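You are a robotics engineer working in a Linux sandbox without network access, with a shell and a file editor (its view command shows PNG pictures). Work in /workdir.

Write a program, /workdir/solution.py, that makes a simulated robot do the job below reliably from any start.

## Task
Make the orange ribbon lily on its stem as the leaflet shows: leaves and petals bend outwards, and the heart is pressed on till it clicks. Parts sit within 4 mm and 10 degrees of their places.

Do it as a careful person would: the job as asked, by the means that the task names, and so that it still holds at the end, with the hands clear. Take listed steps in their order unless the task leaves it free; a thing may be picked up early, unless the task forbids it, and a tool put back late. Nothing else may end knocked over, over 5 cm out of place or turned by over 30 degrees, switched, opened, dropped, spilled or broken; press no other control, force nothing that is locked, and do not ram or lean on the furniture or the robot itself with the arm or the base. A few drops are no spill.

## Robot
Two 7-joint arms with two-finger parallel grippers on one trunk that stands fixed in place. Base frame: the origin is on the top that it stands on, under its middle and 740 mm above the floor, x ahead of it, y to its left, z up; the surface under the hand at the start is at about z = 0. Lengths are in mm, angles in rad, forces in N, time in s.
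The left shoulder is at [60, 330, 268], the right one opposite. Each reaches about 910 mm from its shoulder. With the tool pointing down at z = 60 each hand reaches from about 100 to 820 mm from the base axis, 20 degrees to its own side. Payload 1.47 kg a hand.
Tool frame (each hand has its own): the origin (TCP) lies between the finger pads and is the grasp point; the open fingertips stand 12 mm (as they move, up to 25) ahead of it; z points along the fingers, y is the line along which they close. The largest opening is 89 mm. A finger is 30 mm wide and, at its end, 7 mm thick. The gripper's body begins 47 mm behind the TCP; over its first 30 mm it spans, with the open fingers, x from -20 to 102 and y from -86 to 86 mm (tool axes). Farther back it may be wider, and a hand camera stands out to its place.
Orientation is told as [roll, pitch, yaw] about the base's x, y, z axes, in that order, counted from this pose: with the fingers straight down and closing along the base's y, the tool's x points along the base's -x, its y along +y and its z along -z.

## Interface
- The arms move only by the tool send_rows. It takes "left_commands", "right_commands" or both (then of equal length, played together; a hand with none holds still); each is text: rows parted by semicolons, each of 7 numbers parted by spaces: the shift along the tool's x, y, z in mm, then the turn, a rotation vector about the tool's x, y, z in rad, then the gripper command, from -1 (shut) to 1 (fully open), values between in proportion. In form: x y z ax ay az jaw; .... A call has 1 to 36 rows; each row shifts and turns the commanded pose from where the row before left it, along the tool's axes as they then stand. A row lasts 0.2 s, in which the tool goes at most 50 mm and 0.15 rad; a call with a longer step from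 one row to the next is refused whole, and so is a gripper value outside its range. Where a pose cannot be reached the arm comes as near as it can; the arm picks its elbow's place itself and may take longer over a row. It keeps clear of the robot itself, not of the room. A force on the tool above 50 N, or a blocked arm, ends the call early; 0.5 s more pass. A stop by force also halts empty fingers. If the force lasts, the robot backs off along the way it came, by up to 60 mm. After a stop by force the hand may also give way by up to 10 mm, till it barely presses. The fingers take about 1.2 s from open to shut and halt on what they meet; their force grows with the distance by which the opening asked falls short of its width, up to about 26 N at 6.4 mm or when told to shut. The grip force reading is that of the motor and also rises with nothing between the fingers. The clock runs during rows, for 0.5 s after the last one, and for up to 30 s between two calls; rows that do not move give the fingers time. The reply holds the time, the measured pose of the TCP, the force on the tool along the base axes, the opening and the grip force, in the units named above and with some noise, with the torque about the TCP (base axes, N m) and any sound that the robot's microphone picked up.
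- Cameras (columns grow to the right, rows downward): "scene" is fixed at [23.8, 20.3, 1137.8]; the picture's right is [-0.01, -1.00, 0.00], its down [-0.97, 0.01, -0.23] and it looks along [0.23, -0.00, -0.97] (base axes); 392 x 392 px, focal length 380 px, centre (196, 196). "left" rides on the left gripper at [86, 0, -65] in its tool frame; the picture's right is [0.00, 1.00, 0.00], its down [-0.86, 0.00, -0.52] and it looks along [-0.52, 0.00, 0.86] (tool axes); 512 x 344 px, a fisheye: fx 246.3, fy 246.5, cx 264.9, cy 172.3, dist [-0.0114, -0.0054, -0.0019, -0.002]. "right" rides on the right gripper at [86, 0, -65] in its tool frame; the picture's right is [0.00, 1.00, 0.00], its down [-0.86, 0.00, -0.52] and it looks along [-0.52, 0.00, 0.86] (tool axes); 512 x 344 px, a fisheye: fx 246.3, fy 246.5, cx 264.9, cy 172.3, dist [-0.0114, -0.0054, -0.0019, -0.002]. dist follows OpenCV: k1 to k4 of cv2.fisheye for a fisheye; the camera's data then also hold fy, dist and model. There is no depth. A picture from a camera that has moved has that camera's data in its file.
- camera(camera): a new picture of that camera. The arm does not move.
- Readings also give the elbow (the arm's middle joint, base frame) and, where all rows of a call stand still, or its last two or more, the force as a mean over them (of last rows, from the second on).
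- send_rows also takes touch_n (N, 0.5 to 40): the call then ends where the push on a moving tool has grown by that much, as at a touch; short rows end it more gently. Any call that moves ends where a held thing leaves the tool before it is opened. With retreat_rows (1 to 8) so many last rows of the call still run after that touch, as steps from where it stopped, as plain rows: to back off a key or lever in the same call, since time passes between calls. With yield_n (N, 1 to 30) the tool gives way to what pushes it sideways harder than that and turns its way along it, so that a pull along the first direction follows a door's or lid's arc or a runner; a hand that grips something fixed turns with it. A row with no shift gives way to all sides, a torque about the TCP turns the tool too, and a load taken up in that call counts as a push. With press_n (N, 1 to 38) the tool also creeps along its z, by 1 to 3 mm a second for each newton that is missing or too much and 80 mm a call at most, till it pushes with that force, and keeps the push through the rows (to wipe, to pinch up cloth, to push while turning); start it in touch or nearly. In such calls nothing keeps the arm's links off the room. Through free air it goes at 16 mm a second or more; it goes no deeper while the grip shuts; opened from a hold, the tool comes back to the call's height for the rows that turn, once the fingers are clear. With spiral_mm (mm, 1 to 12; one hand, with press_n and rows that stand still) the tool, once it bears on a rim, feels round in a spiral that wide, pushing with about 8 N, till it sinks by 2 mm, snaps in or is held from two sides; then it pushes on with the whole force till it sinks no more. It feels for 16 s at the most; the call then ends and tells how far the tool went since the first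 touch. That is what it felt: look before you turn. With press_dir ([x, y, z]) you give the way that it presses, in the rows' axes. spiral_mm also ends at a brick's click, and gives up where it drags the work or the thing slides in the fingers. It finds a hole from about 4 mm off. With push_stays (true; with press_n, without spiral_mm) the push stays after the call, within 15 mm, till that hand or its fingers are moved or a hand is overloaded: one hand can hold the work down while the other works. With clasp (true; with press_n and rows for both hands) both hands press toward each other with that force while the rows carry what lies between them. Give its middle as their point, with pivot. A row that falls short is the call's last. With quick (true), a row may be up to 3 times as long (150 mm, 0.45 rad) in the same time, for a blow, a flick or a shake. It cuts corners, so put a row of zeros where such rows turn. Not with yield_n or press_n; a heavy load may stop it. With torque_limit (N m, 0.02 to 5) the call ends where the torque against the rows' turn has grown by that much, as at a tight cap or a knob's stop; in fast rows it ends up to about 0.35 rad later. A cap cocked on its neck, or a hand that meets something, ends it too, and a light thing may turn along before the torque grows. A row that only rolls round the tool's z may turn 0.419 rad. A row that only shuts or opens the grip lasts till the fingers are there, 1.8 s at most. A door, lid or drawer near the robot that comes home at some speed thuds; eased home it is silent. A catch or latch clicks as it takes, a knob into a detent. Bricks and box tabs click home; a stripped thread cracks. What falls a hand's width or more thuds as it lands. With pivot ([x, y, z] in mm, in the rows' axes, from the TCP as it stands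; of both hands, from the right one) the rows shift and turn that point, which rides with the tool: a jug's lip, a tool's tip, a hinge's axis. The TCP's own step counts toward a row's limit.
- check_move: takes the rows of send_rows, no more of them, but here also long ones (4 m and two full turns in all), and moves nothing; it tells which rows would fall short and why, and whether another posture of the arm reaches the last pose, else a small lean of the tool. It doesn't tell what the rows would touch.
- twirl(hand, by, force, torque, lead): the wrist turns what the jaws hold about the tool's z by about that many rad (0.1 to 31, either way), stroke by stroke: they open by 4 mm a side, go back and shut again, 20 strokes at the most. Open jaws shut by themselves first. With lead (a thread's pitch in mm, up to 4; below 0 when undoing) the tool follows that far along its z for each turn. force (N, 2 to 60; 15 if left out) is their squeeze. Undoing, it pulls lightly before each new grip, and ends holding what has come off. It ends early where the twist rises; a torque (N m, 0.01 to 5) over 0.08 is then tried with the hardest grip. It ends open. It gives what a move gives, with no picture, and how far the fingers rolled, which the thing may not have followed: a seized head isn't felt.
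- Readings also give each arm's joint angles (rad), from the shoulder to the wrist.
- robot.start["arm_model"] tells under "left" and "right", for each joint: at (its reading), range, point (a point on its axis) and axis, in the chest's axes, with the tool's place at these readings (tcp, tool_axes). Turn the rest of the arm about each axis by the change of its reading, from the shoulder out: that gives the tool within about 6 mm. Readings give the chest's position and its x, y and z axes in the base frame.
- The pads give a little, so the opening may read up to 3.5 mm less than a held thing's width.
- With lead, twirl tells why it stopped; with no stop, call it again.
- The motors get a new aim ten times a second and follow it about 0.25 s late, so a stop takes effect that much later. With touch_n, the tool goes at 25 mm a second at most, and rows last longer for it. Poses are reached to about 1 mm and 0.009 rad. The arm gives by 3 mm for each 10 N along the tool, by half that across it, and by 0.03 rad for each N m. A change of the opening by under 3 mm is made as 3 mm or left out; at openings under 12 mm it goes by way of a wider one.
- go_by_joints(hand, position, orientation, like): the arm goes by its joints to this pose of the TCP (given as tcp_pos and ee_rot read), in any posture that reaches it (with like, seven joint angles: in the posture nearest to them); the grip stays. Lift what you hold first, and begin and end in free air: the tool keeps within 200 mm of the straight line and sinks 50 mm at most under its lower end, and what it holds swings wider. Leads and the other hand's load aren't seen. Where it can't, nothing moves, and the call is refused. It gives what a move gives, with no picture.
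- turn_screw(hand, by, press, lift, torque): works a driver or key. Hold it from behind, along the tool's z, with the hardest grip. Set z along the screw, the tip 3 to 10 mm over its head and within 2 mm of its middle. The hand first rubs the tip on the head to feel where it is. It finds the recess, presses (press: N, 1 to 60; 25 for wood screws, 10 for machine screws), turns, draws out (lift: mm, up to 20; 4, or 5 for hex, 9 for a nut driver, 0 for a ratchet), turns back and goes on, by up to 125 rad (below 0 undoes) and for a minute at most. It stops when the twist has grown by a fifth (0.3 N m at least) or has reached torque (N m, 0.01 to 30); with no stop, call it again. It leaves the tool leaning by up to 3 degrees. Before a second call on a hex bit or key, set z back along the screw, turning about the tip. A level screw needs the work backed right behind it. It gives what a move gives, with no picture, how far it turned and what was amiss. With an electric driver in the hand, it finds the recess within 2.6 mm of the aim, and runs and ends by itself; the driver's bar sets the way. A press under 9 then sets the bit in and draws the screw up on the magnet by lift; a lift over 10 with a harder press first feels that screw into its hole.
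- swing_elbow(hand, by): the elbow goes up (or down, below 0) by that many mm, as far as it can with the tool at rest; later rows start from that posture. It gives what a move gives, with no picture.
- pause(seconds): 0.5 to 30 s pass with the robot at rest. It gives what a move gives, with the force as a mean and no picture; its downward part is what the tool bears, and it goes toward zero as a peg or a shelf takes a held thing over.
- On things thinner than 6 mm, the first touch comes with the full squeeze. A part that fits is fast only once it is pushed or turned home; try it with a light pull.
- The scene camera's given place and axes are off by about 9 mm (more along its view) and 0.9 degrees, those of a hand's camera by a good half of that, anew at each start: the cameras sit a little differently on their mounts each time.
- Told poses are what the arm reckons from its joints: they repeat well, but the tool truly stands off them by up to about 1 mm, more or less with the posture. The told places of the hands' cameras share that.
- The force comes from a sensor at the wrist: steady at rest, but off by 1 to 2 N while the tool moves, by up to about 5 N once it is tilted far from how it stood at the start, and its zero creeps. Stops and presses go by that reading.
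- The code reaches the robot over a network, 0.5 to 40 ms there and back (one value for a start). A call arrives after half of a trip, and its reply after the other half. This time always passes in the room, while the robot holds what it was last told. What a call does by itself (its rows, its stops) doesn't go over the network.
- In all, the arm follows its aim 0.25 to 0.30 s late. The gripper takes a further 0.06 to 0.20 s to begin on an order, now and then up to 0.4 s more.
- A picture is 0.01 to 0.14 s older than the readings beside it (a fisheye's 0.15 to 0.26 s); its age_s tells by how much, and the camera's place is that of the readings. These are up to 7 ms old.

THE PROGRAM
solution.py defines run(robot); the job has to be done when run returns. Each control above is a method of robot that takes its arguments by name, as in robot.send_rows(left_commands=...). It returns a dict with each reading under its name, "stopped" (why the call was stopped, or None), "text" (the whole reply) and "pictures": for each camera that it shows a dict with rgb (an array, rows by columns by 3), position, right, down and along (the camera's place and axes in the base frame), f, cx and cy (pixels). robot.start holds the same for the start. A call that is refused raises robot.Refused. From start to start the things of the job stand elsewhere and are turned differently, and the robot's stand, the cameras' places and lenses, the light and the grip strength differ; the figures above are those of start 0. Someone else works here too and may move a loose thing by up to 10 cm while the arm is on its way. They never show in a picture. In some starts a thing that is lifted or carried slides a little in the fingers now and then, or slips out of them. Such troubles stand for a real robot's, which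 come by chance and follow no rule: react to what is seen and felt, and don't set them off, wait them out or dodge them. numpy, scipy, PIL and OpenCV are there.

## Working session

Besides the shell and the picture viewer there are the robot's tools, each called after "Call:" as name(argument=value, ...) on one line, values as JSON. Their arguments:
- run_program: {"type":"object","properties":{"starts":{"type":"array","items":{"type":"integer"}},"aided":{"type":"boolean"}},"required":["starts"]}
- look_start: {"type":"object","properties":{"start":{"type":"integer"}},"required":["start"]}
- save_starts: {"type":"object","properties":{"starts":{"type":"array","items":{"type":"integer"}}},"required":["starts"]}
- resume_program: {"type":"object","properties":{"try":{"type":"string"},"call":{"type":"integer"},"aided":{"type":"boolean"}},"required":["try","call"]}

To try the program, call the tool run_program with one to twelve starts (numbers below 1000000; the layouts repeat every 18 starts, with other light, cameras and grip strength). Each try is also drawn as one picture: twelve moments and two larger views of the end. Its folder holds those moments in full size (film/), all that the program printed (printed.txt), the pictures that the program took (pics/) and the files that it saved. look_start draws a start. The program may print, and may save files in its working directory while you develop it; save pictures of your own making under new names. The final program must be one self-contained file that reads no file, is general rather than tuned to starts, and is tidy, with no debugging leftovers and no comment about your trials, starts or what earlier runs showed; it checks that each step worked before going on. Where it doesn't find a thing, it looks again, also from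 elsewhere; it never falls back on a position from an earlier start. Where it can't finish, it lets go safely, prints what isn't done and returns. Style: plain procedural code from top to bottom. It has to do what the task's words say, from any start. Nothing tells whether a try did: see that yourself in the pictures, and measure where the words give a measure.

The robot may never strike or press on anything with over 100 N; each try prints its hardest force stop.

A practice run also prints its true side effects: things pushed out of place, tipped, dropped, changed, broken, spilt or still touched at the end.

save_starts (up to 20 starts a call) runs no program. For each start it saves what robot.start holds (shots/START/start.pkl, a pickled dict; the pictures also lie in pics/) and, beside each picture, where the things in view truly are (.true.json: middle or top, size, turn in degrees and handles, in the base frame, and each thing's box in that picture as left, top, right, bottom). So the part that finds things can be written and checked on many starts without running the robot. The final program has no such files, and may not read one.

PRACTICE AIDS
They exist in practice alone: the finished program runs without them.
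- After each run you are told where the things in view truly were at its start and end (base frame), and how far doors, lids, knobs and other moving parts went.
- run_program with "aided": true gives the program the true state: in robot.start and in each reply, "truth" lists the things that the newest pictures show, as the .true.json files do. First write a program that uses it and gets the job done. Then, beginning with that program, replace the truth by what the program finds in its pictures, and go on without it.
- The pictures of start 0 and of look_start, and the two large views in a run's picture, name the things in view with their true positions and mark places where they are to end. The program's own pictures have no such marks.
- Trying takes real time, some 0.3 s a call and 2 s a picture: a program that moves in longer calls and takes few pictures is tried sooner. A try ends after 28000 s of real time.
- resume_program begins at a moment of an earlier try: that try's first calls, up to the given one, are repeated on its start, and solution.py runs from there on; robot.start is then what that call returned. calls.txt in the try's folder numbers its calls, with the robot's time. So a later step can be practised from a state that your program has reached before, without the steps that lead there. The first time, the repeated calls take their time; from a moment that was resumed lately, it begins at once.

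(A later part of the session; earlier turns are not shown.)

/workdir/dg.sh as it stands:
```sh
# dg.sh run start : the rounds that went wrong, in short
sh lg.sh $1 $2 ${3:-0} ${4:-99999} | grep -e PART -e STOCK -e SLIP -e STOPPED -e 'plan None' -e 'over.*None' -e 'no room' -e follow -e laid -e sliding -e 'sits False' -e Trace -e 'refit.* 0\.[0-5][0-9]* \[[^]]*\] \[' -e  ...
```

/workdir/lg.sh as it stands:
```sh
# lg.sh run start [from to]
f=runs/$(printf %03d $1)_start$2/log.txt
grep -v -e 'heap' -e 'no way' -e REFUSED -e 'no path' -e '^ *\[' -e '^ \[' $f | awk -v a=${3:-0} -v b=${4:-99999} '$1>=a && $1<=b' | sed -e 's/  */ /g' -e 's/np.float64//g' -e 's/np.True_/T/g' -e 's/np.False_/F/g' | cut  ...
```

View /workdir/v/a.png

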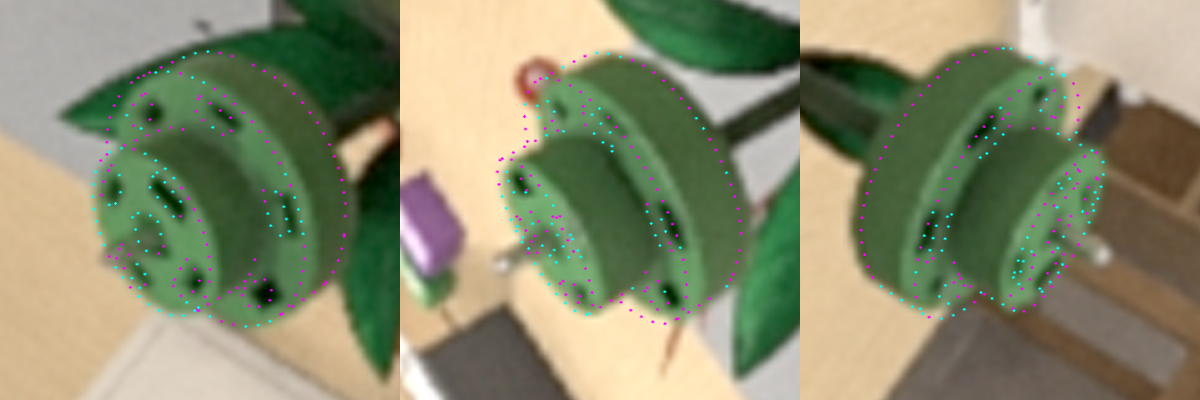

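```bash
cd /workdir; for s in 2 7 9 14; do echo == $s; sh dg.sh 16 $s 0 9999 105; done; echo == 0;  sh dg.sh 16 0 0 1880 105; echo == 1; sh dg.sh 16 1 0 1780 105;  echo == 12; sh dg.sh 16 12 0 1720 105
```

```text
== 2
 76 347 PART long leaf [ 183.26 -163.62 2.93] 0
    165 559 follow ((0.72), array([ 46.41, -44.27, 0.11]), (175.3746453401546))
 562 1069 PART small ring [233.85 381.53 20.84] 0
    646 1172 sits False [ 0.77 0.21 -0.34] [ 0.25 -1.62 -1.33]
 800 1374 PART wide petal [466.53 342.36 8.77] 0
    843 1450 take over 6.4 None
 1137 1809 PART upright petal [ 464.56 -169.27 9.19] 0
    1161 1873 touched 0 [-0.44 0.02 2.63]
    1189 1926 take over 3.8 None
 1238 2074 PART upright petal [463.9 -54.11 9.7 ] 0
    1262 2124 touched 0.5 [1.79 0.49 2.38]
    1289 2178 refit upright petal 0.3 [18.03 96.36] [189.16 -30.24 137.55]
    1311 2222 refit upright petal 0.53 [29.16 41.29] [414.04 75.99 209.18]
    1331 2249 follow ((0.71), array([-0.54, 0.9 , -1.16]), (1.196552151122711))
    1347 2281 refit upright petal 0.35 [ 35.68 142.85] [407.53 51.94 214. ]
    1369 2321 follow ((0.71), array([ 0.07, 0.56, -0.55]), (179.91955321858285))
    1392 2372 refit upright petal 0.37 [ 9.44 20.02] [371.08 71.3 207.44]
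    1413 2409 follow ((0.69), array([-0.31, 0.15, -0.92]), (178.1522607890445))
    1437 2455 refit upright petal 0.39 [ 6.87 11.81] [411.7 61.97 204.76]
    1459 2497 follow ((0.69), array([-0.09, 0.68, -0.69]), (1.6579020832998872))
    1469 2510 STOPPED send_rows stopped in row 5 (right hand): the force on the tool changed by as much as w
    1469 2510 laid down [ 537.61 -502.52 13.8 ]
 1617 2735 PART upright petal [ 537.61 -502.52 13.8 ] 6
    1655 2794 refit upright petal 0.42 [ 6.89 24.96] [440.46 36.71 392.42]
 1730 2901 PART heart [ 555.28 -153.81 9.69] 0
    1839 3071 follow ((0.7), array([ 0.54, -0.1 , -0.97]), (2.2263830359598136))
    1878 3127 follow ((0.71), array([-0.09, 0.01, 0.44]), (2.5621878507169673))
    1916 3174 sits False [ 0.18 0.02 -0.18] [ 0.03 0.19 -0.39]
    1931 3190 sits False [ 0.17 -0.26 -0.69] [-0.14 0.15 0.22]
 1931 3190 PART heart [388.18 52.04 182.79] 3
    1946 3219 refit heart 0.46 [3.2 7.74] [388.79 52.06 182.58]
    1946 3219 STOCK
    2022 3301 STOCK
    2103 3388 STOCK
    2183 3483 STOCK
    2263 3574 STOCK
== 7
 492 968 PART small ring [245.66 248.05 7.09] 0
    606 1138 sits False [-0.56 0.22 0.44] [0.8 0.64 0.72]
 712 1325 PART wide petal [317.52 514.16 8.91] 0
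    777 1475 follow ((0.74), array([ 0.41, 0.71, -0.56]), (0.22705154138856234))
 975 1688 PART wide petal [365.41 398.17 28.61] slot 0
    1002 1723 STOPPED go_by_joints stopped (left hand): the held thing left the tool; the commanded pose is 
    1002 1723 SLIPPED OUT wide petal [401.08 230.1 218.85]
 1007 1727 PART wide petal [169.93 239.86 2.08] 1
    1114 1897 sits False [ 0.3 -0.36 -0.03] [-0.62 0.71 0.32]
 1131 1914 PART wide petal [401.08 230.1 15. ] 2
    1144 1932 refit wide petal 0.06 [ 88.39 103.78] [381.36 212.11 50.26]
    1144 1932 STOCK
 1223 2010 PART wide petal [440.32 354.83 15.18] 0
    1246 2051 touched 0 [0.58 0.04 1.98]
    1335 2341 follow ((0.77), array([0.09, 1.06, 2.15]), (0.04530827067827496))
    1386 2722 follow ((0.76), array([-0.11, 1.07, 1.91]), (0.2780182479810497))
 1442 2827 PART upright petal [ 158.72 -253.93 3.12] 0
    1557 3017 follow ((0.74), array([-0.06, 1.41, 0.32]), (0.4568145294809521))
    1601 3065 sits False [ 0.85 -0.17 0.54] [-0.29 0.82 -0.51]
 1614 3078 PART upright petal [413.54 -15.02 0.47] 0
    1725 3244 follow ((0.75), array([-1.75, -0.11, -1.39]), (0.2588570109316725))
    1774 3312 follow ((0.74), array([ 0.01, 0.21, -0.19]), (0.10525728244735291))
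 1956 3553 PART heart [480.99 38.78 9.47] 0
    2060 3722 follow ((0.74), array([ 9.49, -2.34, -0.77]), (11.799782353743907))
    2101 3784 follow ((0.71), array([-0.56, 1.05, -1.14]), (179.99386748822081))
    2127 3828 no room with this grip 0 3.455021539558407 5.8981077635176336
    2148 3860 follow ((0.75), array([-1.94, -1.08, -1.37]), (0.007996176165702534))
    2197 3944 follow ((0.78), array([ 0.38, -0.2 , -2.58]), (0.3258310077906959))
== 9
 369 837 PART short leaf [ 414.35 -179.11 24.36] slot 0
    404 896 STOPPED go_by_joints stopped (right hand): the held thing left the tool; the commanded pose is n
    404 896 SLIPPED OUT short leaf [363.07 3.79 192.46]
 407 898 PART short leaf [363.07 3.79 15. ] 2
    418 911 STOCK
 506 1047 PART short leaf [356.35 -12.92 3.83] 0
    528 1095 touched 1.5 [0.15 1.54 2.31]
    548 1145 refit short leaf 0.54 [ 7.41 20.31] [455.17 -87.05 131.89]
    566 1189 refit short leaf 0.5 [ 5.61 18.35] [453.62 -90.17 130.86]
    583 1221 refit short leaf 0.5 [14.58 39.61] [213.7 -23.72 145.54]
 838 1564 PART wide petal [182.5 540.9 2.14] 0
    868 1614 STOPPED go_by_joints stopped (left hand): the held thing left the tool; the commanded pose is n
    868 1614 SLIPPED OUT wide petal [220.29 582.26 46.55]
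 1003 1784 PART wide petal [495.4 438.99 4.17] 0
    1028 1834 touched 0.5 [-0.4 -0.28 2.18]
    1073 1912 STOPPED go_by_joints stopped (right hand): the held thing left the tool; the commanded pose is
    1073 1912 SLIPPED OUT wide petal [499.9 -83.49 244.18]
 1316 2225 PART wide petal [499.9 -83.49 15. ] 2
    1332 2254 refit wide petal 0.06 [55.83 94.67] [474.38 -92.08 23.45]
    1332 2254 STOCK
 1412 2339 PART wide petal [426.51 103.25 16.52] 0
    1494 2458 refit wide petal 0.57 [6.39 6.71] [384.48 102.69 185.58]
    1527 2580 follow ((0.71), array([-0.36, -1. , -1.33]), (0.31428520022621803))
 1896 3150 PART upright petal [ 353.46 -140.15 36.89] slot 0
    1963 3298 follow ((0.73), array([-0.16, 0.35, 0.15]), (0.4220835263851143))
 2019 3390 PART heart [176.12 -72.92 9.53] 0
    2098 3516 no room with this grip 0 2.252457986609326 3.2942597135330516
    2119 3544 follow ((0.79), array([ 0.18, 0.37, -0.47]), (179.1063784338254))
    2143 3578 take over 23.2 None
    2162 3612 take over 23.2 None
    2176 3629 take over 23.2 None
    2185 3642 STOPPED send_rows stopped in row 6 (left hand): the force on the tool changed by as much as wa
    2185 3642 laid down [179.86 -26.1 13.97]
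== 14
 179 564 PART long leaf [ 426.94 -221.55 40.84] slot 0
    245 641 sits False [ 0.27 0.16 -0.33] [-0.03 1.06 1.88]
 532 1056 PART small ring [251.31 435.86 6.84] 0
    647 1242 sits False [-0.12 0.14 -0.98] [-0.07 0.71 -1.01]
 1028 1772 PART wide petal [200.67 336.9 2.07] 1
    1066 1840 refit wide petal 0.58 [ 72.43 151.64] [329.23 -15.86 349.31]
 1374 2302 PART upright petal [ 322.24 -279.53 37.5 ] slot 0
    1446 2392 sits False [ 0.63 0.88 -0.5 ] [ 1.78 -0.37 3.82]
 1602 2611 PART heart [433.29 -62.36 9.57] 0
    1755 2879 sits False [-0.37 -0.27 0.11] [-1.32 0.67 0.74]
    1770 2891 sits False [-0.15 -0.02 1.06] [0.13 0.22 0.63]
 1770 2891 PART heart [320.42 18.63 183.79] 2
    1782 2918 refit heart 0.53 [2.52 3.45] [318.63 19.13 183.13]
    1782 2918 STOCK
    1859 3006 STOCK
    1939 3097 STOCK
    2017 3177 STOCK
== 0
 79 307 PART long leaf [ 501.23 -247.79 3.58] 0
    201 590 follow ((0.78), array([-0.12, -0.8 , 0.68]), (0.41806027275301094))
 283 696 PART long leaf [ 377.49 -170.53 40.58] slot 0
    349 783 sits False [ 1.37 -0.61 0.04] [-1.3 -0.3 1.05]
 365 804 PART short leaf [ 301.51 -429.13 3.83] 0
    486 975 sits False [ 0.6 0.25 -0.05] [-0.19 -2.29 0.5 ]
 682 1228 PART small ring [127.1 0.16 6.6 ] 0
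    760 1396 follow ((0.75), array([-1.13, -0.32, -1.64]), (179.6203770954786))
    837 1465 sits False [-0.3 -0.39 -0.42] [ 0.09 -0.01 1.11]
 1013 1717 PART wide petal [357.87 496.46 2.02] 0
    1086 1821 sits False [0.34 1.41 0.68] [2.37 1.81 2.48]
 1101 1845 PART wide petal [414.92 270.89 9.44] 0
    1125 1899 touched 0 [-0.78 0.68 2.99]
    1148 1945 refit wide petal 0.28 [ 41.49 113.3 ] [428.98 -53.47 215.28]
    1170 1985 refit wide petal 0.23 [38.28 64.91] [ 286.08 -199.66 146.65]
 1259 2094 PART wide petal [288.33 187.77 3.57] 0
    1282 2136 STOPPED send_rows stopped in row 7 (left hand): the force on the tool changed by as much as wa
 1357 2222 PART wide petal [288.47 188.26 3.24] 1
    1378 2253 STOPPED send_rows stopped in row 6 (left hand): the force on the tool changed by as much as wa
 1379 2253 PART wide petal [287.82 188.59 3.37] 2
    1403 2284 STOPPED send_rows stopped in row 7 (left hand): the force on the tool changed by as much as wa
 1404 2285 PART wide petal [288.4 188.3 3.24] 3
    1427 2317 touched 2.5 [ 1.91 -0.73 1.14]
== 1
 502 963 PART small ring [258.19 332.56 21.65] 0
    603 1095 sits False [ 0.57 -1.12 -0.04] [-2.03 -0.97 0.4 ]
 1178 1835 PART upright petal [ 201.1 -343.08 10.06] 0
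    1299 2059 follow ((0.68), array([-0.7 , -0.01, -0.01]), (1.3213351890051852))
    1347 2248 follow ((0.67), array([-0.23, -0.47, 0.22]), (0.2862894919961878))
    1392 2332 follow ((0.69), array([ 0.25, 0.52, -0.05]), (0.9473546610399659))
 1502 2463 PART upright petal [ 320.26 -330.57 37.53] slot 0
    1551 2555 refit upright petal 0.57 [0.93 3.25] [342.63 -21.43 204.5 ]
    1575 2596 follow ((0.68), array([1.43, 1.17, 0.45]), (0.35714450165296346))
    1597 2660 refit upright petal 0.58 [0.68 1.74] [343.88 -18.72 208.07]
    1619 2695 follow ((0.66), array([-0.07, -0.15, -0.65]), (179.4449864304579))
    1725 2860 follow ((0.68), array([ 0.13, 0.08, -0.08]), (179.82447357580122))
    1776 2944 sits False [ 0.33 -0.13 -0.07] [ 0.11 0.09 -0.04]
== 12
 79 327 PART long leaf [ 394.06 -302.23 3.15] 0
    185 549 sits False [ 1.07 -1.4 0.51] [-3.59 2.1 -2.34]
 202 568 PART long leaf [ 424.72 -138.13 40.74] slot 0
    271 644 sits False [ 0.51 0.33 -0.35] [-0.04 0. 0. ]
    287 668 sits False [-0.67 -0.53 1.21] [-0.01 0.01 -0.01]
 584 1099 PART small ring [159.73 203.63 6.69] 0
    669 1236 sits False [-0.82 -0.02 0.14] [0.18 1.3 0.12]
 760 1395 PART wide petal [181.57 260.22 1.95] 0
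    827 1472 sits False [-1.6 0.49 -0.41] [-1.37 1.34 -3.27]
 1005 1655 PART wide petal [462.93 547.86 1.86] 0
    1064 1738 follow ((0.75), array([ 0.51, -1.51, -0.93]), (0.2555881536826275))
    1104 1800 follow ((0.72), array([ 1.13, -0.04, -1.35]), (0.1163946268150464))
    1143 1879 follow ((0.72), array([ 1.18, 0.06, -1.44]), (0.009995682656709309))
 1362 2200 PART upright petal [ 197.38 -213.74 2.88] 0
    1386 2242 touched 0.5 [ 0.11 -0.28 2.16]
    1408 2279 take over 4.8 None
    1424 2312 take over 4.8 None
    1447 2342 take over 4.8 None
    1466 2371 take over 4.8 None
    1485 2395 take over 4.8 None
    1493 2405 laid down [ 538. -436.32 14.98]
```

```bash
cd /workdir; cat > why.sh <<'E'
# why.sh run start... : the lines before each follow
r=$1; shift
for s in $@; do echo == $s; grep -v -e '^ *\[' -e heap -e REFUSED -e 'no path' -e 'no way . *look_at' runs/$(printf %03d $r)_start$s/log.txt | sed -e 's/  */ /g' -e 's/np.float64//g' | awk '/PART/{p=$4" "$5} /holding/{n=0; next} /follow/{for(i=0;i<n;i++) print p, L[i]; n=0; next} !/still there flower 0.[5-9]/{L[n++]=substr($0,1,150)}' ; done
E
sh why.sh 16 0 1 7 9 12 2
```

```text
== 0
long leaf  185 565 measure 0.79 0.78 [ 120. 126. 274. 1343. 1398. 1030.] part [-0.56 1. 4.65] 2.8 seat [-0.48 0.62 -0.49] 0.3
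small ring  737 1343 measure 0.53 0.4 [141. 25. 255. 694. 632. 689.] part [-0.1 0.73 -0.42] 1.8 seat [ 0.36 -0.47 0.23] 0.0
small ring  737 1355 refit small ring 0.63 [0.73 1.92] [292.36 79.39 186.67]
small ring  737 1355 measure 0.54 0.45 [140. 26. 257. 691. 624. 686.] part [-0.08 -0.1 0.11] 0.4 seat [ 0.21 -0.15 -0.04] 0.0
== 1
upright petal  1268 1996 measure 0.78 0.41 [ 63. 55. 135. 46. 51. 179.] part [ 0.26 -0.14 -0.51] 3.3 seat [ 0.29 -0.15 0.37] 0.4
upright petal  1315 2082 measure 0.78 0.4 [ 63. 58. 132. 46. 50. 181.] part [ 0.68 -0.28 0.2 ] 0.7 seat [ 0.91 -0.31 0.38] 0.7
upright petal  1323 2111 no way right look_at [185.46 -66.09 235.46] [ 0.49 0.52 -0.7 ]
upright petal  1331 2159 no way right look_at [185.46 -66.09 235.46] [ 0.49 0.52 -0.7 ]
upright petal  1340 2231 no way right look_at [185.46 -66.09 235.46] [ 0.49 0.52 -0.7 ]
upright petal  1363 2271 measure 0.77 0.4 [ 64. 53. 135. 45. 49. 174.] part [-0.52 0.12 -0.14] 0.5 seat [1.02 0.35 0.06] 0.3
upright petal  1544 2529 no way left look_at [273.93 46.79 235.87] [ 0.69 -0.53 -0.49]
upright petal  1551 2544 measure 0.5 0.58 [ 55. 27. 46. 37. 119. 127.] part [-1.1 -0.87 -3.24] 2.0 seat [-1.31 0. -0.42] 0.3
upright petal  1551 2555 refit upright petal 0.57 [0.93 3.25] [342.63 -21.43 204.5 ]
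upright petal  1597 2648 measure 0.53 0.4 [ 61. 46. 45. 38. 93. 125.] part [-0.24 -0.14 -0.39] 1.3 seat [-0.39 -0.39 -0.13] 0.1
upright petal  1597 2660 refit upright petal 0.58 [0.68 1.74] [343.88 -18.72 208.07]
upright petal  1642 2734 measure 0.49 0.55 [ 89. 117. 48. 90. 56. 125.] part [1.27 0.16 0.13] 1.9 seat [ 0.03 -0.32 0.37] 1.0
upright petal  1642 2740 refit upright petal 0.61 [0.92 0.97] [297.78 -39.6 207.95]
upright petal  1642 2740 measure 0.6 0.61 [ 85. 110. 48. 94. 48. 129.] part [ 0.01 0.01 -0.02] 0.2 seat [0.06 0.04 0.01] 0.6
upright petal  1650 2752 feel 0 0 0 5 0.0 0.1 12.8 0.1 -0.2 0.0|-0.4 -0.0 10.6 0.3 -0.1 1.9|-0.9 -0.2 10.6 1.0 0.2 4.4
upright petal  1656 2761 feel 0.7 0 0 3 0.6 -0.0 10.8 0.2 -0.1 0.4|0.5 -0.2 10.7 0.5 0.1 2.4|0.3 -0.3 10.6 1.1 0.3 4.7
upright petal  1665 2773 feel -0.7 0 0 3 -0.8 0.1 11.1 0.2 -0.0 0.1|-1.1 -0.1 10.9 0.8 0.2 2.5|-1.3 -0.3 10.8 1.3 0.5 4.5
upright petal  1672 2782 feel 0 0.7 0 3 -0.0 0.9 10.8 0.0 -0.0 0.1|-0.2 0.8 10.6 0.3 -0.0 2.2|-0.3 0.7 10.6 0.9 0.2 4.7
upright petal  1681 2794 feel 0 -0.7 0 3 0.1 -0.9 11.0 0.1 -0.1 0.2|-0.1 -0.9 10.9 0.2 -0.0 2.1|-0.3 -1.0 10.8 0.9 0.3 4.7
upright petal  1685 2800 feel 0.8 0.8 2 3 0.9 0.8 11.1 -0.1 -0.4 0.6|0.6 0.6 11.0 0.3 -0.1 2.5|0.6 0.5 10.9 0.9 0.2 4.6
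upright petal  1694 2813 feel -0.8 -0.8 2 2 -1.2 -0.6 11.4 0.1 -0.1 0.6|-1.3 -0.7 11.3 0.6 0.2 2.7
upright petal  1698 2819 feel 0.8 -0.8 -2 3 0.7 -0.7 11.4 0.0 -0.2 0.1|0.5 -0.9 11.1 0.2 -0.2 1.7|0.6 -0.8 11.0 0.3 -0.1 2.7
upright petal  1704 2826 feel -0.8 0.8 -2 3 -0.7 0.6 11.3 -0.1 -0.0 0.0|-0.9 0.4 11.2 0.1 0.0 1.9|-1.0 0.3 11.1 1.0 0.2 4.7
upright petal  1705 2827 before release [ 0.62 -0.31 11.16] [0.02 0.05 1.11] 18.9
heart [  1913 3179 measure 0.66 0.45 [ 4. 61. 87. 103. 57. 150.] part [-0.44 0.77 1.11] 3.1 seat [ 0.43 -0.45 -0.34] 0.4
heart [  1913 3179 no room with this grip 0 1.6605447854815063 3.2338119419519913
heart [293.51  2026 3342 still there flower 0.49 [437. 893.] [-0.65 3.92 0.99]
heart [293.51  2038 3357 measure 0.75 0.44 [ 52. 55. 111. 113. 86. 160.] part [-1.72 -0.84 0.39] 6.0 seat [0.11 0.54 1. ] 0.8
heart [293.51  2038 3357 no room with this grip 0 2.610391684887842 5.819839547705694
heart [  2210 3615 still there flower 0.48 [415. 861.] [-3.28 1.73 0.12]
heart [  2221 3629 measure 0.56 0.44 [ 7. 44. 125. 119. 115. 155.] part [-1.03 0.82 0.86] 6.1 seat [-1.12 0.11 0.14] 0.5
heart [  2221 3635 refit heart 0.66 [0.31 6.9 ] [318.51 -29.22 216.64]
heart [  2221 3635 measure 0.66 0.47 [ 6. 43. 121. 128. 116. 151.] part [ 0.17 -0.1 -0.03] 2.2 seat [-0.1 0.03 -0.01] 0.2
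heart [  2221 3636 no room with this grip 0 1.1678363087061128 11.29518416041326
heart [  2222 3639 STOPPED send_rows stopped in row 6 (left hand): the force on the tool changed by as much as was asked; the commanded pose now lies on the r
heart [  2237 3672 no way right look_at [170.79 -59.21 226.58] [ 0.7 0.45 -0.55]
heart [  2249 3693 still there flower 0.43 [397. 913.] [-2.54 2.3 -0.05]
heart [  2260 3707 measure 0.57 0.49 [ 7. 44. 117. 124. 112. 152.] part [-0.45 -0.18 0.05] 2.9 seat [-0.42 0.34 -0.08] 0.5
heart [  2260 3711 refit heart 0.67 [0.4 3.84] [319.49 -29.85 215.26]
heart [  2260 3711 measure 0.65 0.48 [ 7. 46. 121. 127. 116. 149.] part [-0.04 -0.05 0.01] 1.1 seat [ 0.03 -0. -0.1 ] 0.2
heart [  2260 3712 no room with this grip 0 1.131989026720428 3.2876953620108003
heart [  2261 3715 STOPPED send_rows stopped in row 7 (left hand): the force on the tool changed by as much as was asked; the commanded pose now lies on the r
heart [159.46  2395 3932 still there flower 0.46 [405. 867.] [-3.79 2.02 0.25]
heart [159.46  2405 3946 measure 0.76 0.53 [ 6. 74. 119. 122. 52. 149.] part [-0.48 2.13 0.04] 4.7 seat [-0.01 -0.04 -0.22] 0.1
heart [159.46  2405 3946 no room with this grip 0 2.530446372961022 4.890823989859574
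heart [159.46  2423 3987 no way right look_at [ 320.49 -152.78 246.95] [-0.36 0.38 -0.85]
heart [159.46  2423 4000 no way right look_at [ 288.59 -148.81 246.95] [-0.25 0.46 -0.85]
heart [159.46  2423 4012 no way right look_at [ 250.51 -149.75 236.39] [-0.02 0.71 -0.7 ]
heart [159.46  2475 4079 measure 0.67 0.53 [ 0. 75. 96. 93. 76. 155.] part [-0.32 1.06 1.8 ] 1.4 seat [-0.41 -0.26 1.02] 0.1
heart [159.46  2475 4080 no room with this grip 0 1.5150478900986746 1.2973809879847928
== 7
wide petal  750 1427 no way right look_at [458.54 114.73 233.34] [-0.61 0.16 -0.78]
wide petal  751 1432 measure 0.82 0.73 [119. 214. 159. 345.] part [-0.05 -0.83 -0.38] 0.8 seat [-0.52 -0.79 -0.44] 1.1
wide petal  1291 2142 no way left look_at [275.3 148.89 232.73] [ 0.61 -0.17 -0.78]
wide petal  1304 2162 measure 0.72 0.66 [109. 75. 264. 138. 137. 122.] part [-0.36 -0.12 0.31] 0.9 seat [-0.19 -0.89 0.17] 0.4
wide petal  1306 2188 no way left park [360. 600. 380.] [ 0. 0. -1.]
wide petal  1308 2208 no way left look_at [409.31 246.91 235.98] [-0.51 -0.5 -0.7 ]
wide petal  1308 2232 no way left look_at [373.74 252.95 235.98] [-0.37 -0.61 -0.7 ]
wide petal  1329 2304 no way left look_at [431.93 235.73 237.25] [ 0.02 -0.71 -0.71]
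wide petal  1329 2322 no way left look_at [363. 251.19 237.25] [ 0.37 -0.6 -0.71]
wide petal  1335 2369 no way left park [360. 600. 380.] [ 0. 0. -1.]
wide petal  1340 2401 no way left look_at [336.12 226.83 197.92] [ 0.29 -0.91 -0.3 ]
wide petal  1353 2440 measure 0.77 0.63 [ 74. 79. 263. 139. 140. 108.] part [-0.07 0.04 -0.21] 0.6 seat [-0.05 -1.21 -1.8 ] 0.8
wide petal  1355 2462 no way left park [360. 600. 380.] [ 0. 0. -1.]
wide petal  1357 2490 no way left look_at [373.87 252.98 236.2 ] [-0.37 -0.61 -0.7 ]
wide petal  1357 2507 no way left look_at [409.44 246.94 236.2 ] [-0.51 -0.5 -0.7 ]
wide petal  1371 2564 no way left look_at [230.64 120.01 236.2 ] [ 0.61 -0.37 -0.7 ]
wide petal  1371 2587 no way left look_at [234.01 84.09 236.2 ] [ 0.69 -0.2 -0.7 ]
wide petal  1371 2604 no way left look_at [295.24 -2.15 236.2 ] [ 0.63 0.35 -0.7 ]
wide petal  1379 2674 no way left look_at [432.06 235.76 237.47] [ 0.02 -0.71 -0.71]
wide petal  1381 2712 no way left look_at [363.13 251.22 237.47] [ 0.37 -0.6 -0.71]
upright petal  1531 2985 measure 0.76 0.37 [ 44. 41. 120. 94. 114. 271.] part [ 0.27 -0.56 0.59] 1.6 seat [0.54 0.35 2.32] 0.4
upright petal  1698 3208 measure 0.79 0.41 [ 93. 76. 122. 93. 84. 138.] part [-1.27 -1.28 0.27] 1.2 seat [-0.54 0.21 0.72] 0.3
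upright petal  1746 3273 measure 0.79 0.38 [ 54. 41. 122. 93. 84. 137.] part [-0.05 -0.27 -0.03] 0.1 seat [-0.07 0.09 1.59] 0.5
heart [480.99  2033 3678 still there flower 0.19 [ 213. 1127.] [-1.16 -2.11 -0.07]
heart [480.99  2067 3731 still there flower 0.47 [ 542. 1146.] [-1.99 0.63 2.16]
heart [480.99  2075 3747 measure 0.71 0.46 [ 58. 109. 84. 137.] part [ 0.35 -1.84 -0.27] 6.7 seat [ 0.45 -1.24 0.79] 0.7
heart [480.99  2127 3823 measure 0.45 0.45 [ 33. 57. 68. 122. 102. 141.] part [-0.79 -1.5 0.51] 3.8 seat [1.07 0.54 1.2 ] 0.5
heart [480.99  2127 3827 refit heart 0.71 [0.65 3.06] [377.83 112.65 214.32]
heart [480.99  2127 3827 measure 0.68 0.46 [ 33. 55. 58. 119. 99. 132.] part [0.08 0.03 0.01] 1.2 seat [0.63 0.65 0.55] 0.7
heart [480.99  2127 3828 no room with this grip 0 3.455021539558407 5.8981077635176336
heart [480.99  2168 3890 measure 0.48 0.62 [ 32. 10. 78. 116. 104. 149.] part [ 2.54 -1.4 0.6 ] 2.7 seat [-0.16 0.17 2.33] 1.3
heart [480.99  2168 3894 refit heart 0.62 [ 0.8 19.04] [380.4 112.54 215.63]
heart [480.99  2168 3894 measure 0.55 0.66 [ 31. 9. 74. 103. 95. 122.] part [-0.11 -0.16 -0.01] 0.7 seat [-0.06 -0.21 0.2 ] 0.4
== 9
wide petal  1494 2450 measure 0.41 0.68 [ 43. 82. 267. 147. 131. 147.] part [-2.51 -1.53 -2.31] 1.8 seat [ 0.57 0.76 -0.97] 0.9
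wide petal  1494 2458 refit wide petal 0.57 [6.39 6.71] [384.48 102.69 185.58]
wide petal  1518 2524 no way left look_at [262.64 183.76 240.07] [ 0.17 -0.69 -0.71]
wide petal  1518 2551 no way left look_at [291.87 202.48 240.07] [-0.02 -0.71 -0.71]
upright petal  1938 3202 measure 0.73 0.37 [104. 102. 156. 70. 72. 182.] part [-2.04 0.64 0.32] 1.2 seat [-0.53 0.2 0.01] 0.2
upright petal  1954 3237 no way left look_at [272.26 -28.33 239.47] [ 0.62 0.34 -0.71]
upright petal  1954 3255 no way left look_at [215.76 92.05 239.47] [ 0.61 -0.37 -0.71]
upright petal  1954 3270 no way left look_at [254.65 123.28 257.32] [ 0.53 -0.44 -0.72]
heart [176.12  2098 3516 measure 0.66 0.51 [ 32. 46. 104. 108. 82. 149.] part [-0.02 -0.61 -0.93] 3.5 seat [-0.37 -0.39 0.72] 0.5
heart [176.12  2098 3516 no room with this grip 0 2.252457986609326 3.2942597135330516
== 12
wide petal  1040 1694 measure 0.79 0.46 [115. 251. 164. 113.] part [ 0.43 -1.51 0.74] 1.3 seat [ 0.11 -0.72 -0.39] 0.6
wide petal  1077 1758 measure 0.87 0.62 [111. 251. 92. 123.] part [-0.49 -0.17 -0.12] 0.2 seat [-1.46 0.11 1.59] 0.9
wide petal  1117 1819 measure 0.89 0.67 [112. 249. 92. 123.] part [-0.38 -0.28 0.23] 0.2 seat [-1.46 0.05 1.49] 0.5
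== 2
long leaf  149 538 still there flower 0.2 [180. 884.] [ 0.02 -0.84 -0.3 ]
upright petal  1311 2213 measure 0.31 0.61 [ 70. 71. 8. 139. 44. 0.] part [-0.58 -0.27 -0.08] 5.0 seat [ 0.97 -0.26 -0.32] 0.6
upright petal  1311 2222 refit upright petal 0.53 [29.16 41.29] [414.04 75.99 209.18]
upright petal  1347 2271 measure 0.27 0.62 [ 76. 71. 4. 139. 55. 0.] part [0.33 1.31 0.4 ] 6.6 seat [-0.26 -0.67 0.41] 0.4
upright petal  1347 2281 refit upright petal 0.35 [ 35.68 142.85] [407.53 51.94 214. ]
upright petal  1392 2364 measure 0.24 0.61 [ 69. 87. 3. 130. 106. 0.] part [-0.61 0.02 -1.35] 1.7 seat [0.04 0.12 1.13] 1.1
upright petal  1392 2372 refit upright petal 0.37 [ 9.44 20.02] [371.08 71.3 207.44]
upright petal  1437 2446 measure 0.26 0.57 [ 66. 74. 5. 131. 54. 0.] part [-1.44 0.28 -0.51] 5.8 seat [-0.03 -0.85 0.11] 0.4
upright petal  1437 2455 refit upright petal 0.39 [ 6.87 11.81] [411.7 61.97 204.76]
heart [  1818 3043 measure 0.73 0.41 [ 34. 32. 71. 100. 98. 134.] part [ 0.66 -1.74 0.67] 2.2 seat [-0.55 0.33 -0.07] 0.5
heart [  1857 3097 measure 0.69 0.38 [ 0. 56. 68. 61. 69. 131.] part [-0.26 0.36 0.55] 1.5 seat [-0.55 -0.21 -0.41] 0.3
```

```bash
cd /workdir; ls; wc -l src/*.py; cat mk.sh x8.py; cat xdev.py
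```

```text
ba.py
ba_006_start0_left.pkl
ba_006_start0_right.pkl
ba_006_start18_left.pkl
ba_006_start18_right.pkl
ba_left.pkl
ba_right.pkl
cache
cpl.py
dev.py
dg.sh
e.py
e1.py
e2.py
e3.py
e4.py
ed.py
fing.pkl
fv_006_start0_left.pkl
fv_006_start0_right.pkl
fv_006_start18_left.pkl
fv_006_start18_right.pkl
geo.py
lg.sh
mk.sh
mont.py
o1
o2
off.py
par0.pkl
par1.pkl
par2.pkl
par3.pkl
par_pot.pkl
par_rest.pkl
par_wide.pkl
pics
runs
shots
shp.py
shp2.py
shp3.py
sim.py
solution.py
src
src_old
st.py
start0
sv.py
sw.py
sw2.py
sw3.py
t.py
t10.py
t11.py
t12.py
t13.py
t2.py
t3.py
t4.py
t5.py
t6.py
t7.py
t8.py
t9.py
truth.py
v
why.sh
x1.py
x2.py
x3.py
x4.py
x5.py
x6.py
x7.py
x8.py
x9.py
xdev.py
xl2.py
xlib.py
    73 src/a_math.py
    67 src/b_mesh.py
   147 src/c_shapes.py
   194 src/d_vision.py
   108 src/e_arms.py
    93 src/f_room.py
   132 src/g_motion.py
   124 src/h_sight.py
   320 src/i_find.py
   320 src/j_plan.py
   222 src/k_route.py
    50 src/l_survey.py
   511 src/m_hands.py
  2361 total
cd /workdir; cat src/*.py xdev.py $1 > solution.py; python -m pyflakes solution.py 2>/dev/null | head
LIMIT.update(fail=9,time=3800)


# dev overlay
import pickle,sys,time,os,traceback
DEBUG=True
np.set_printoptions(precision=2,suppress=True,linewidth=250)
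LAST=[]; SWINGS=[]
T0=time.time(); LIMIT={'fail':6,'time':4000}; COUNT={'rounds':0,'done':0}
class Enough(Exception): pass
def note(*a):
    with open('log.txt','a') as f: print(f"{STATE['robot'].n:5d} {time.time()-T0:5.0f}",*a,file=f)
class Counted:
    def __init__(s,r): s.r=r; s.n=0; s.start=r.start; s.Refused=r.Refused
    def __getattr__(s,k):
        f=getattr(s.r,k)
        def g(**a):
            s.n+=1
            try: out=f(**a)
            except s.Refused as e: s.n-=1; note('   REFUSED',k,str(e)[:120]); raise
            if out.get('stopped'): note('   STOPPED',k,out['stopped'][:140])
            snd=[l for l in out.get('text','').split('\n') if 'sound' in l.lower() or 'heard' in l.lower()]
            if snd: note('   SOUND',snd)
            return out
        return g
def slim(v): return {k:(x.astype(np.uint8) if k=='rgb' else x) for k,x in v.items() if k not in('paint','open')}
def bare(ts): return [{k:x for k,x in t.items() if k!='shape'} for t in ts]
def shot(name,views,things,standing,centre=None):
    os.makedirs('shots',exist_ok=True)
    views=LAST if name=='measure' else views
    pickle.dump(([slim(v) for v in views],bare(things),bare(standing),centre),open(next(f for k in range(99) for f in [f"shots/{STATE['robot'].n:05d}_{name}{k or ''}.pkl"] if not os.path.exists(f)),'wb'))
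def checkpoint(name):
    os.makedirs('cp',exist_ok=True)
    open(f'cp/{name}.pkl','wb').write(pickle.dumps(({k:v for k,v in STATE.items() if k not in('robot','reply','arm costs')},{k:v for k,v in STATE['reply'].items() if k!='pictures'},bare(THINGS),SOLIDS,ARMS,STATE['robot'].n)))
def restore(robot,path):
    st,reply,th,so,ar,n=pickle.load(open(path,'rb')); build_shapes(); build_grasps()
    STATE.update(st); STATE.update({'robot':robot,'reply':reply,'arm costs':{}}); robot.n=n; THINGS[:]=[dict(t,shape=SHAPES[t['kind']]) for t in th]; SOLIDS.update(so); ARMS.update(ar)
def progress(to_do):
    checkpoint(f"{STATE['robot'].n:05d}"); COUNT.setdefault('first',len(to_do))
    if COUNT['rounds']-(COUNT['first']-len(to_do))>=LIMIT['fail'] or time.time()-T0>LIMIT['time'] or COUNT['first']-len(to_do)>=LIMIT.get('parts',99): raise Enough()
    COUNT['rounds']+=1
_still=still_to_do
def still_to_do(): return [k for k in _still() if k not in LIMIT.get('skip',())]
_go=go
def go(hand,T,onward=()):
    ok=_go(hand,T,onward)
    if not ok: note('   no way',hand,sys._getframe(1).f_code.co_name,T[:3,3],T[:3,2])
    return ok
_run=run
def guarded(f,*a):
    try: f(*a)
    except Enough: print('enough')
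    except Exception: note(traceback.format_exc()); print(traceback.format_exc()[-300:])
    pickle.dump(SWINGS,open('swings.pkl','wb')); print('refused',sum(s[3] is None for s in SWINGS),'of',len(SWINGS),end=' ')
    print('home',sum(t['home'] for t in THINGS)-1,'rounds',COUNT['rounds'],'calls',STATE['robot'].n,'real',round(time.time()-T0))
def run(robot): guarded(_run,Counted(robot))
```

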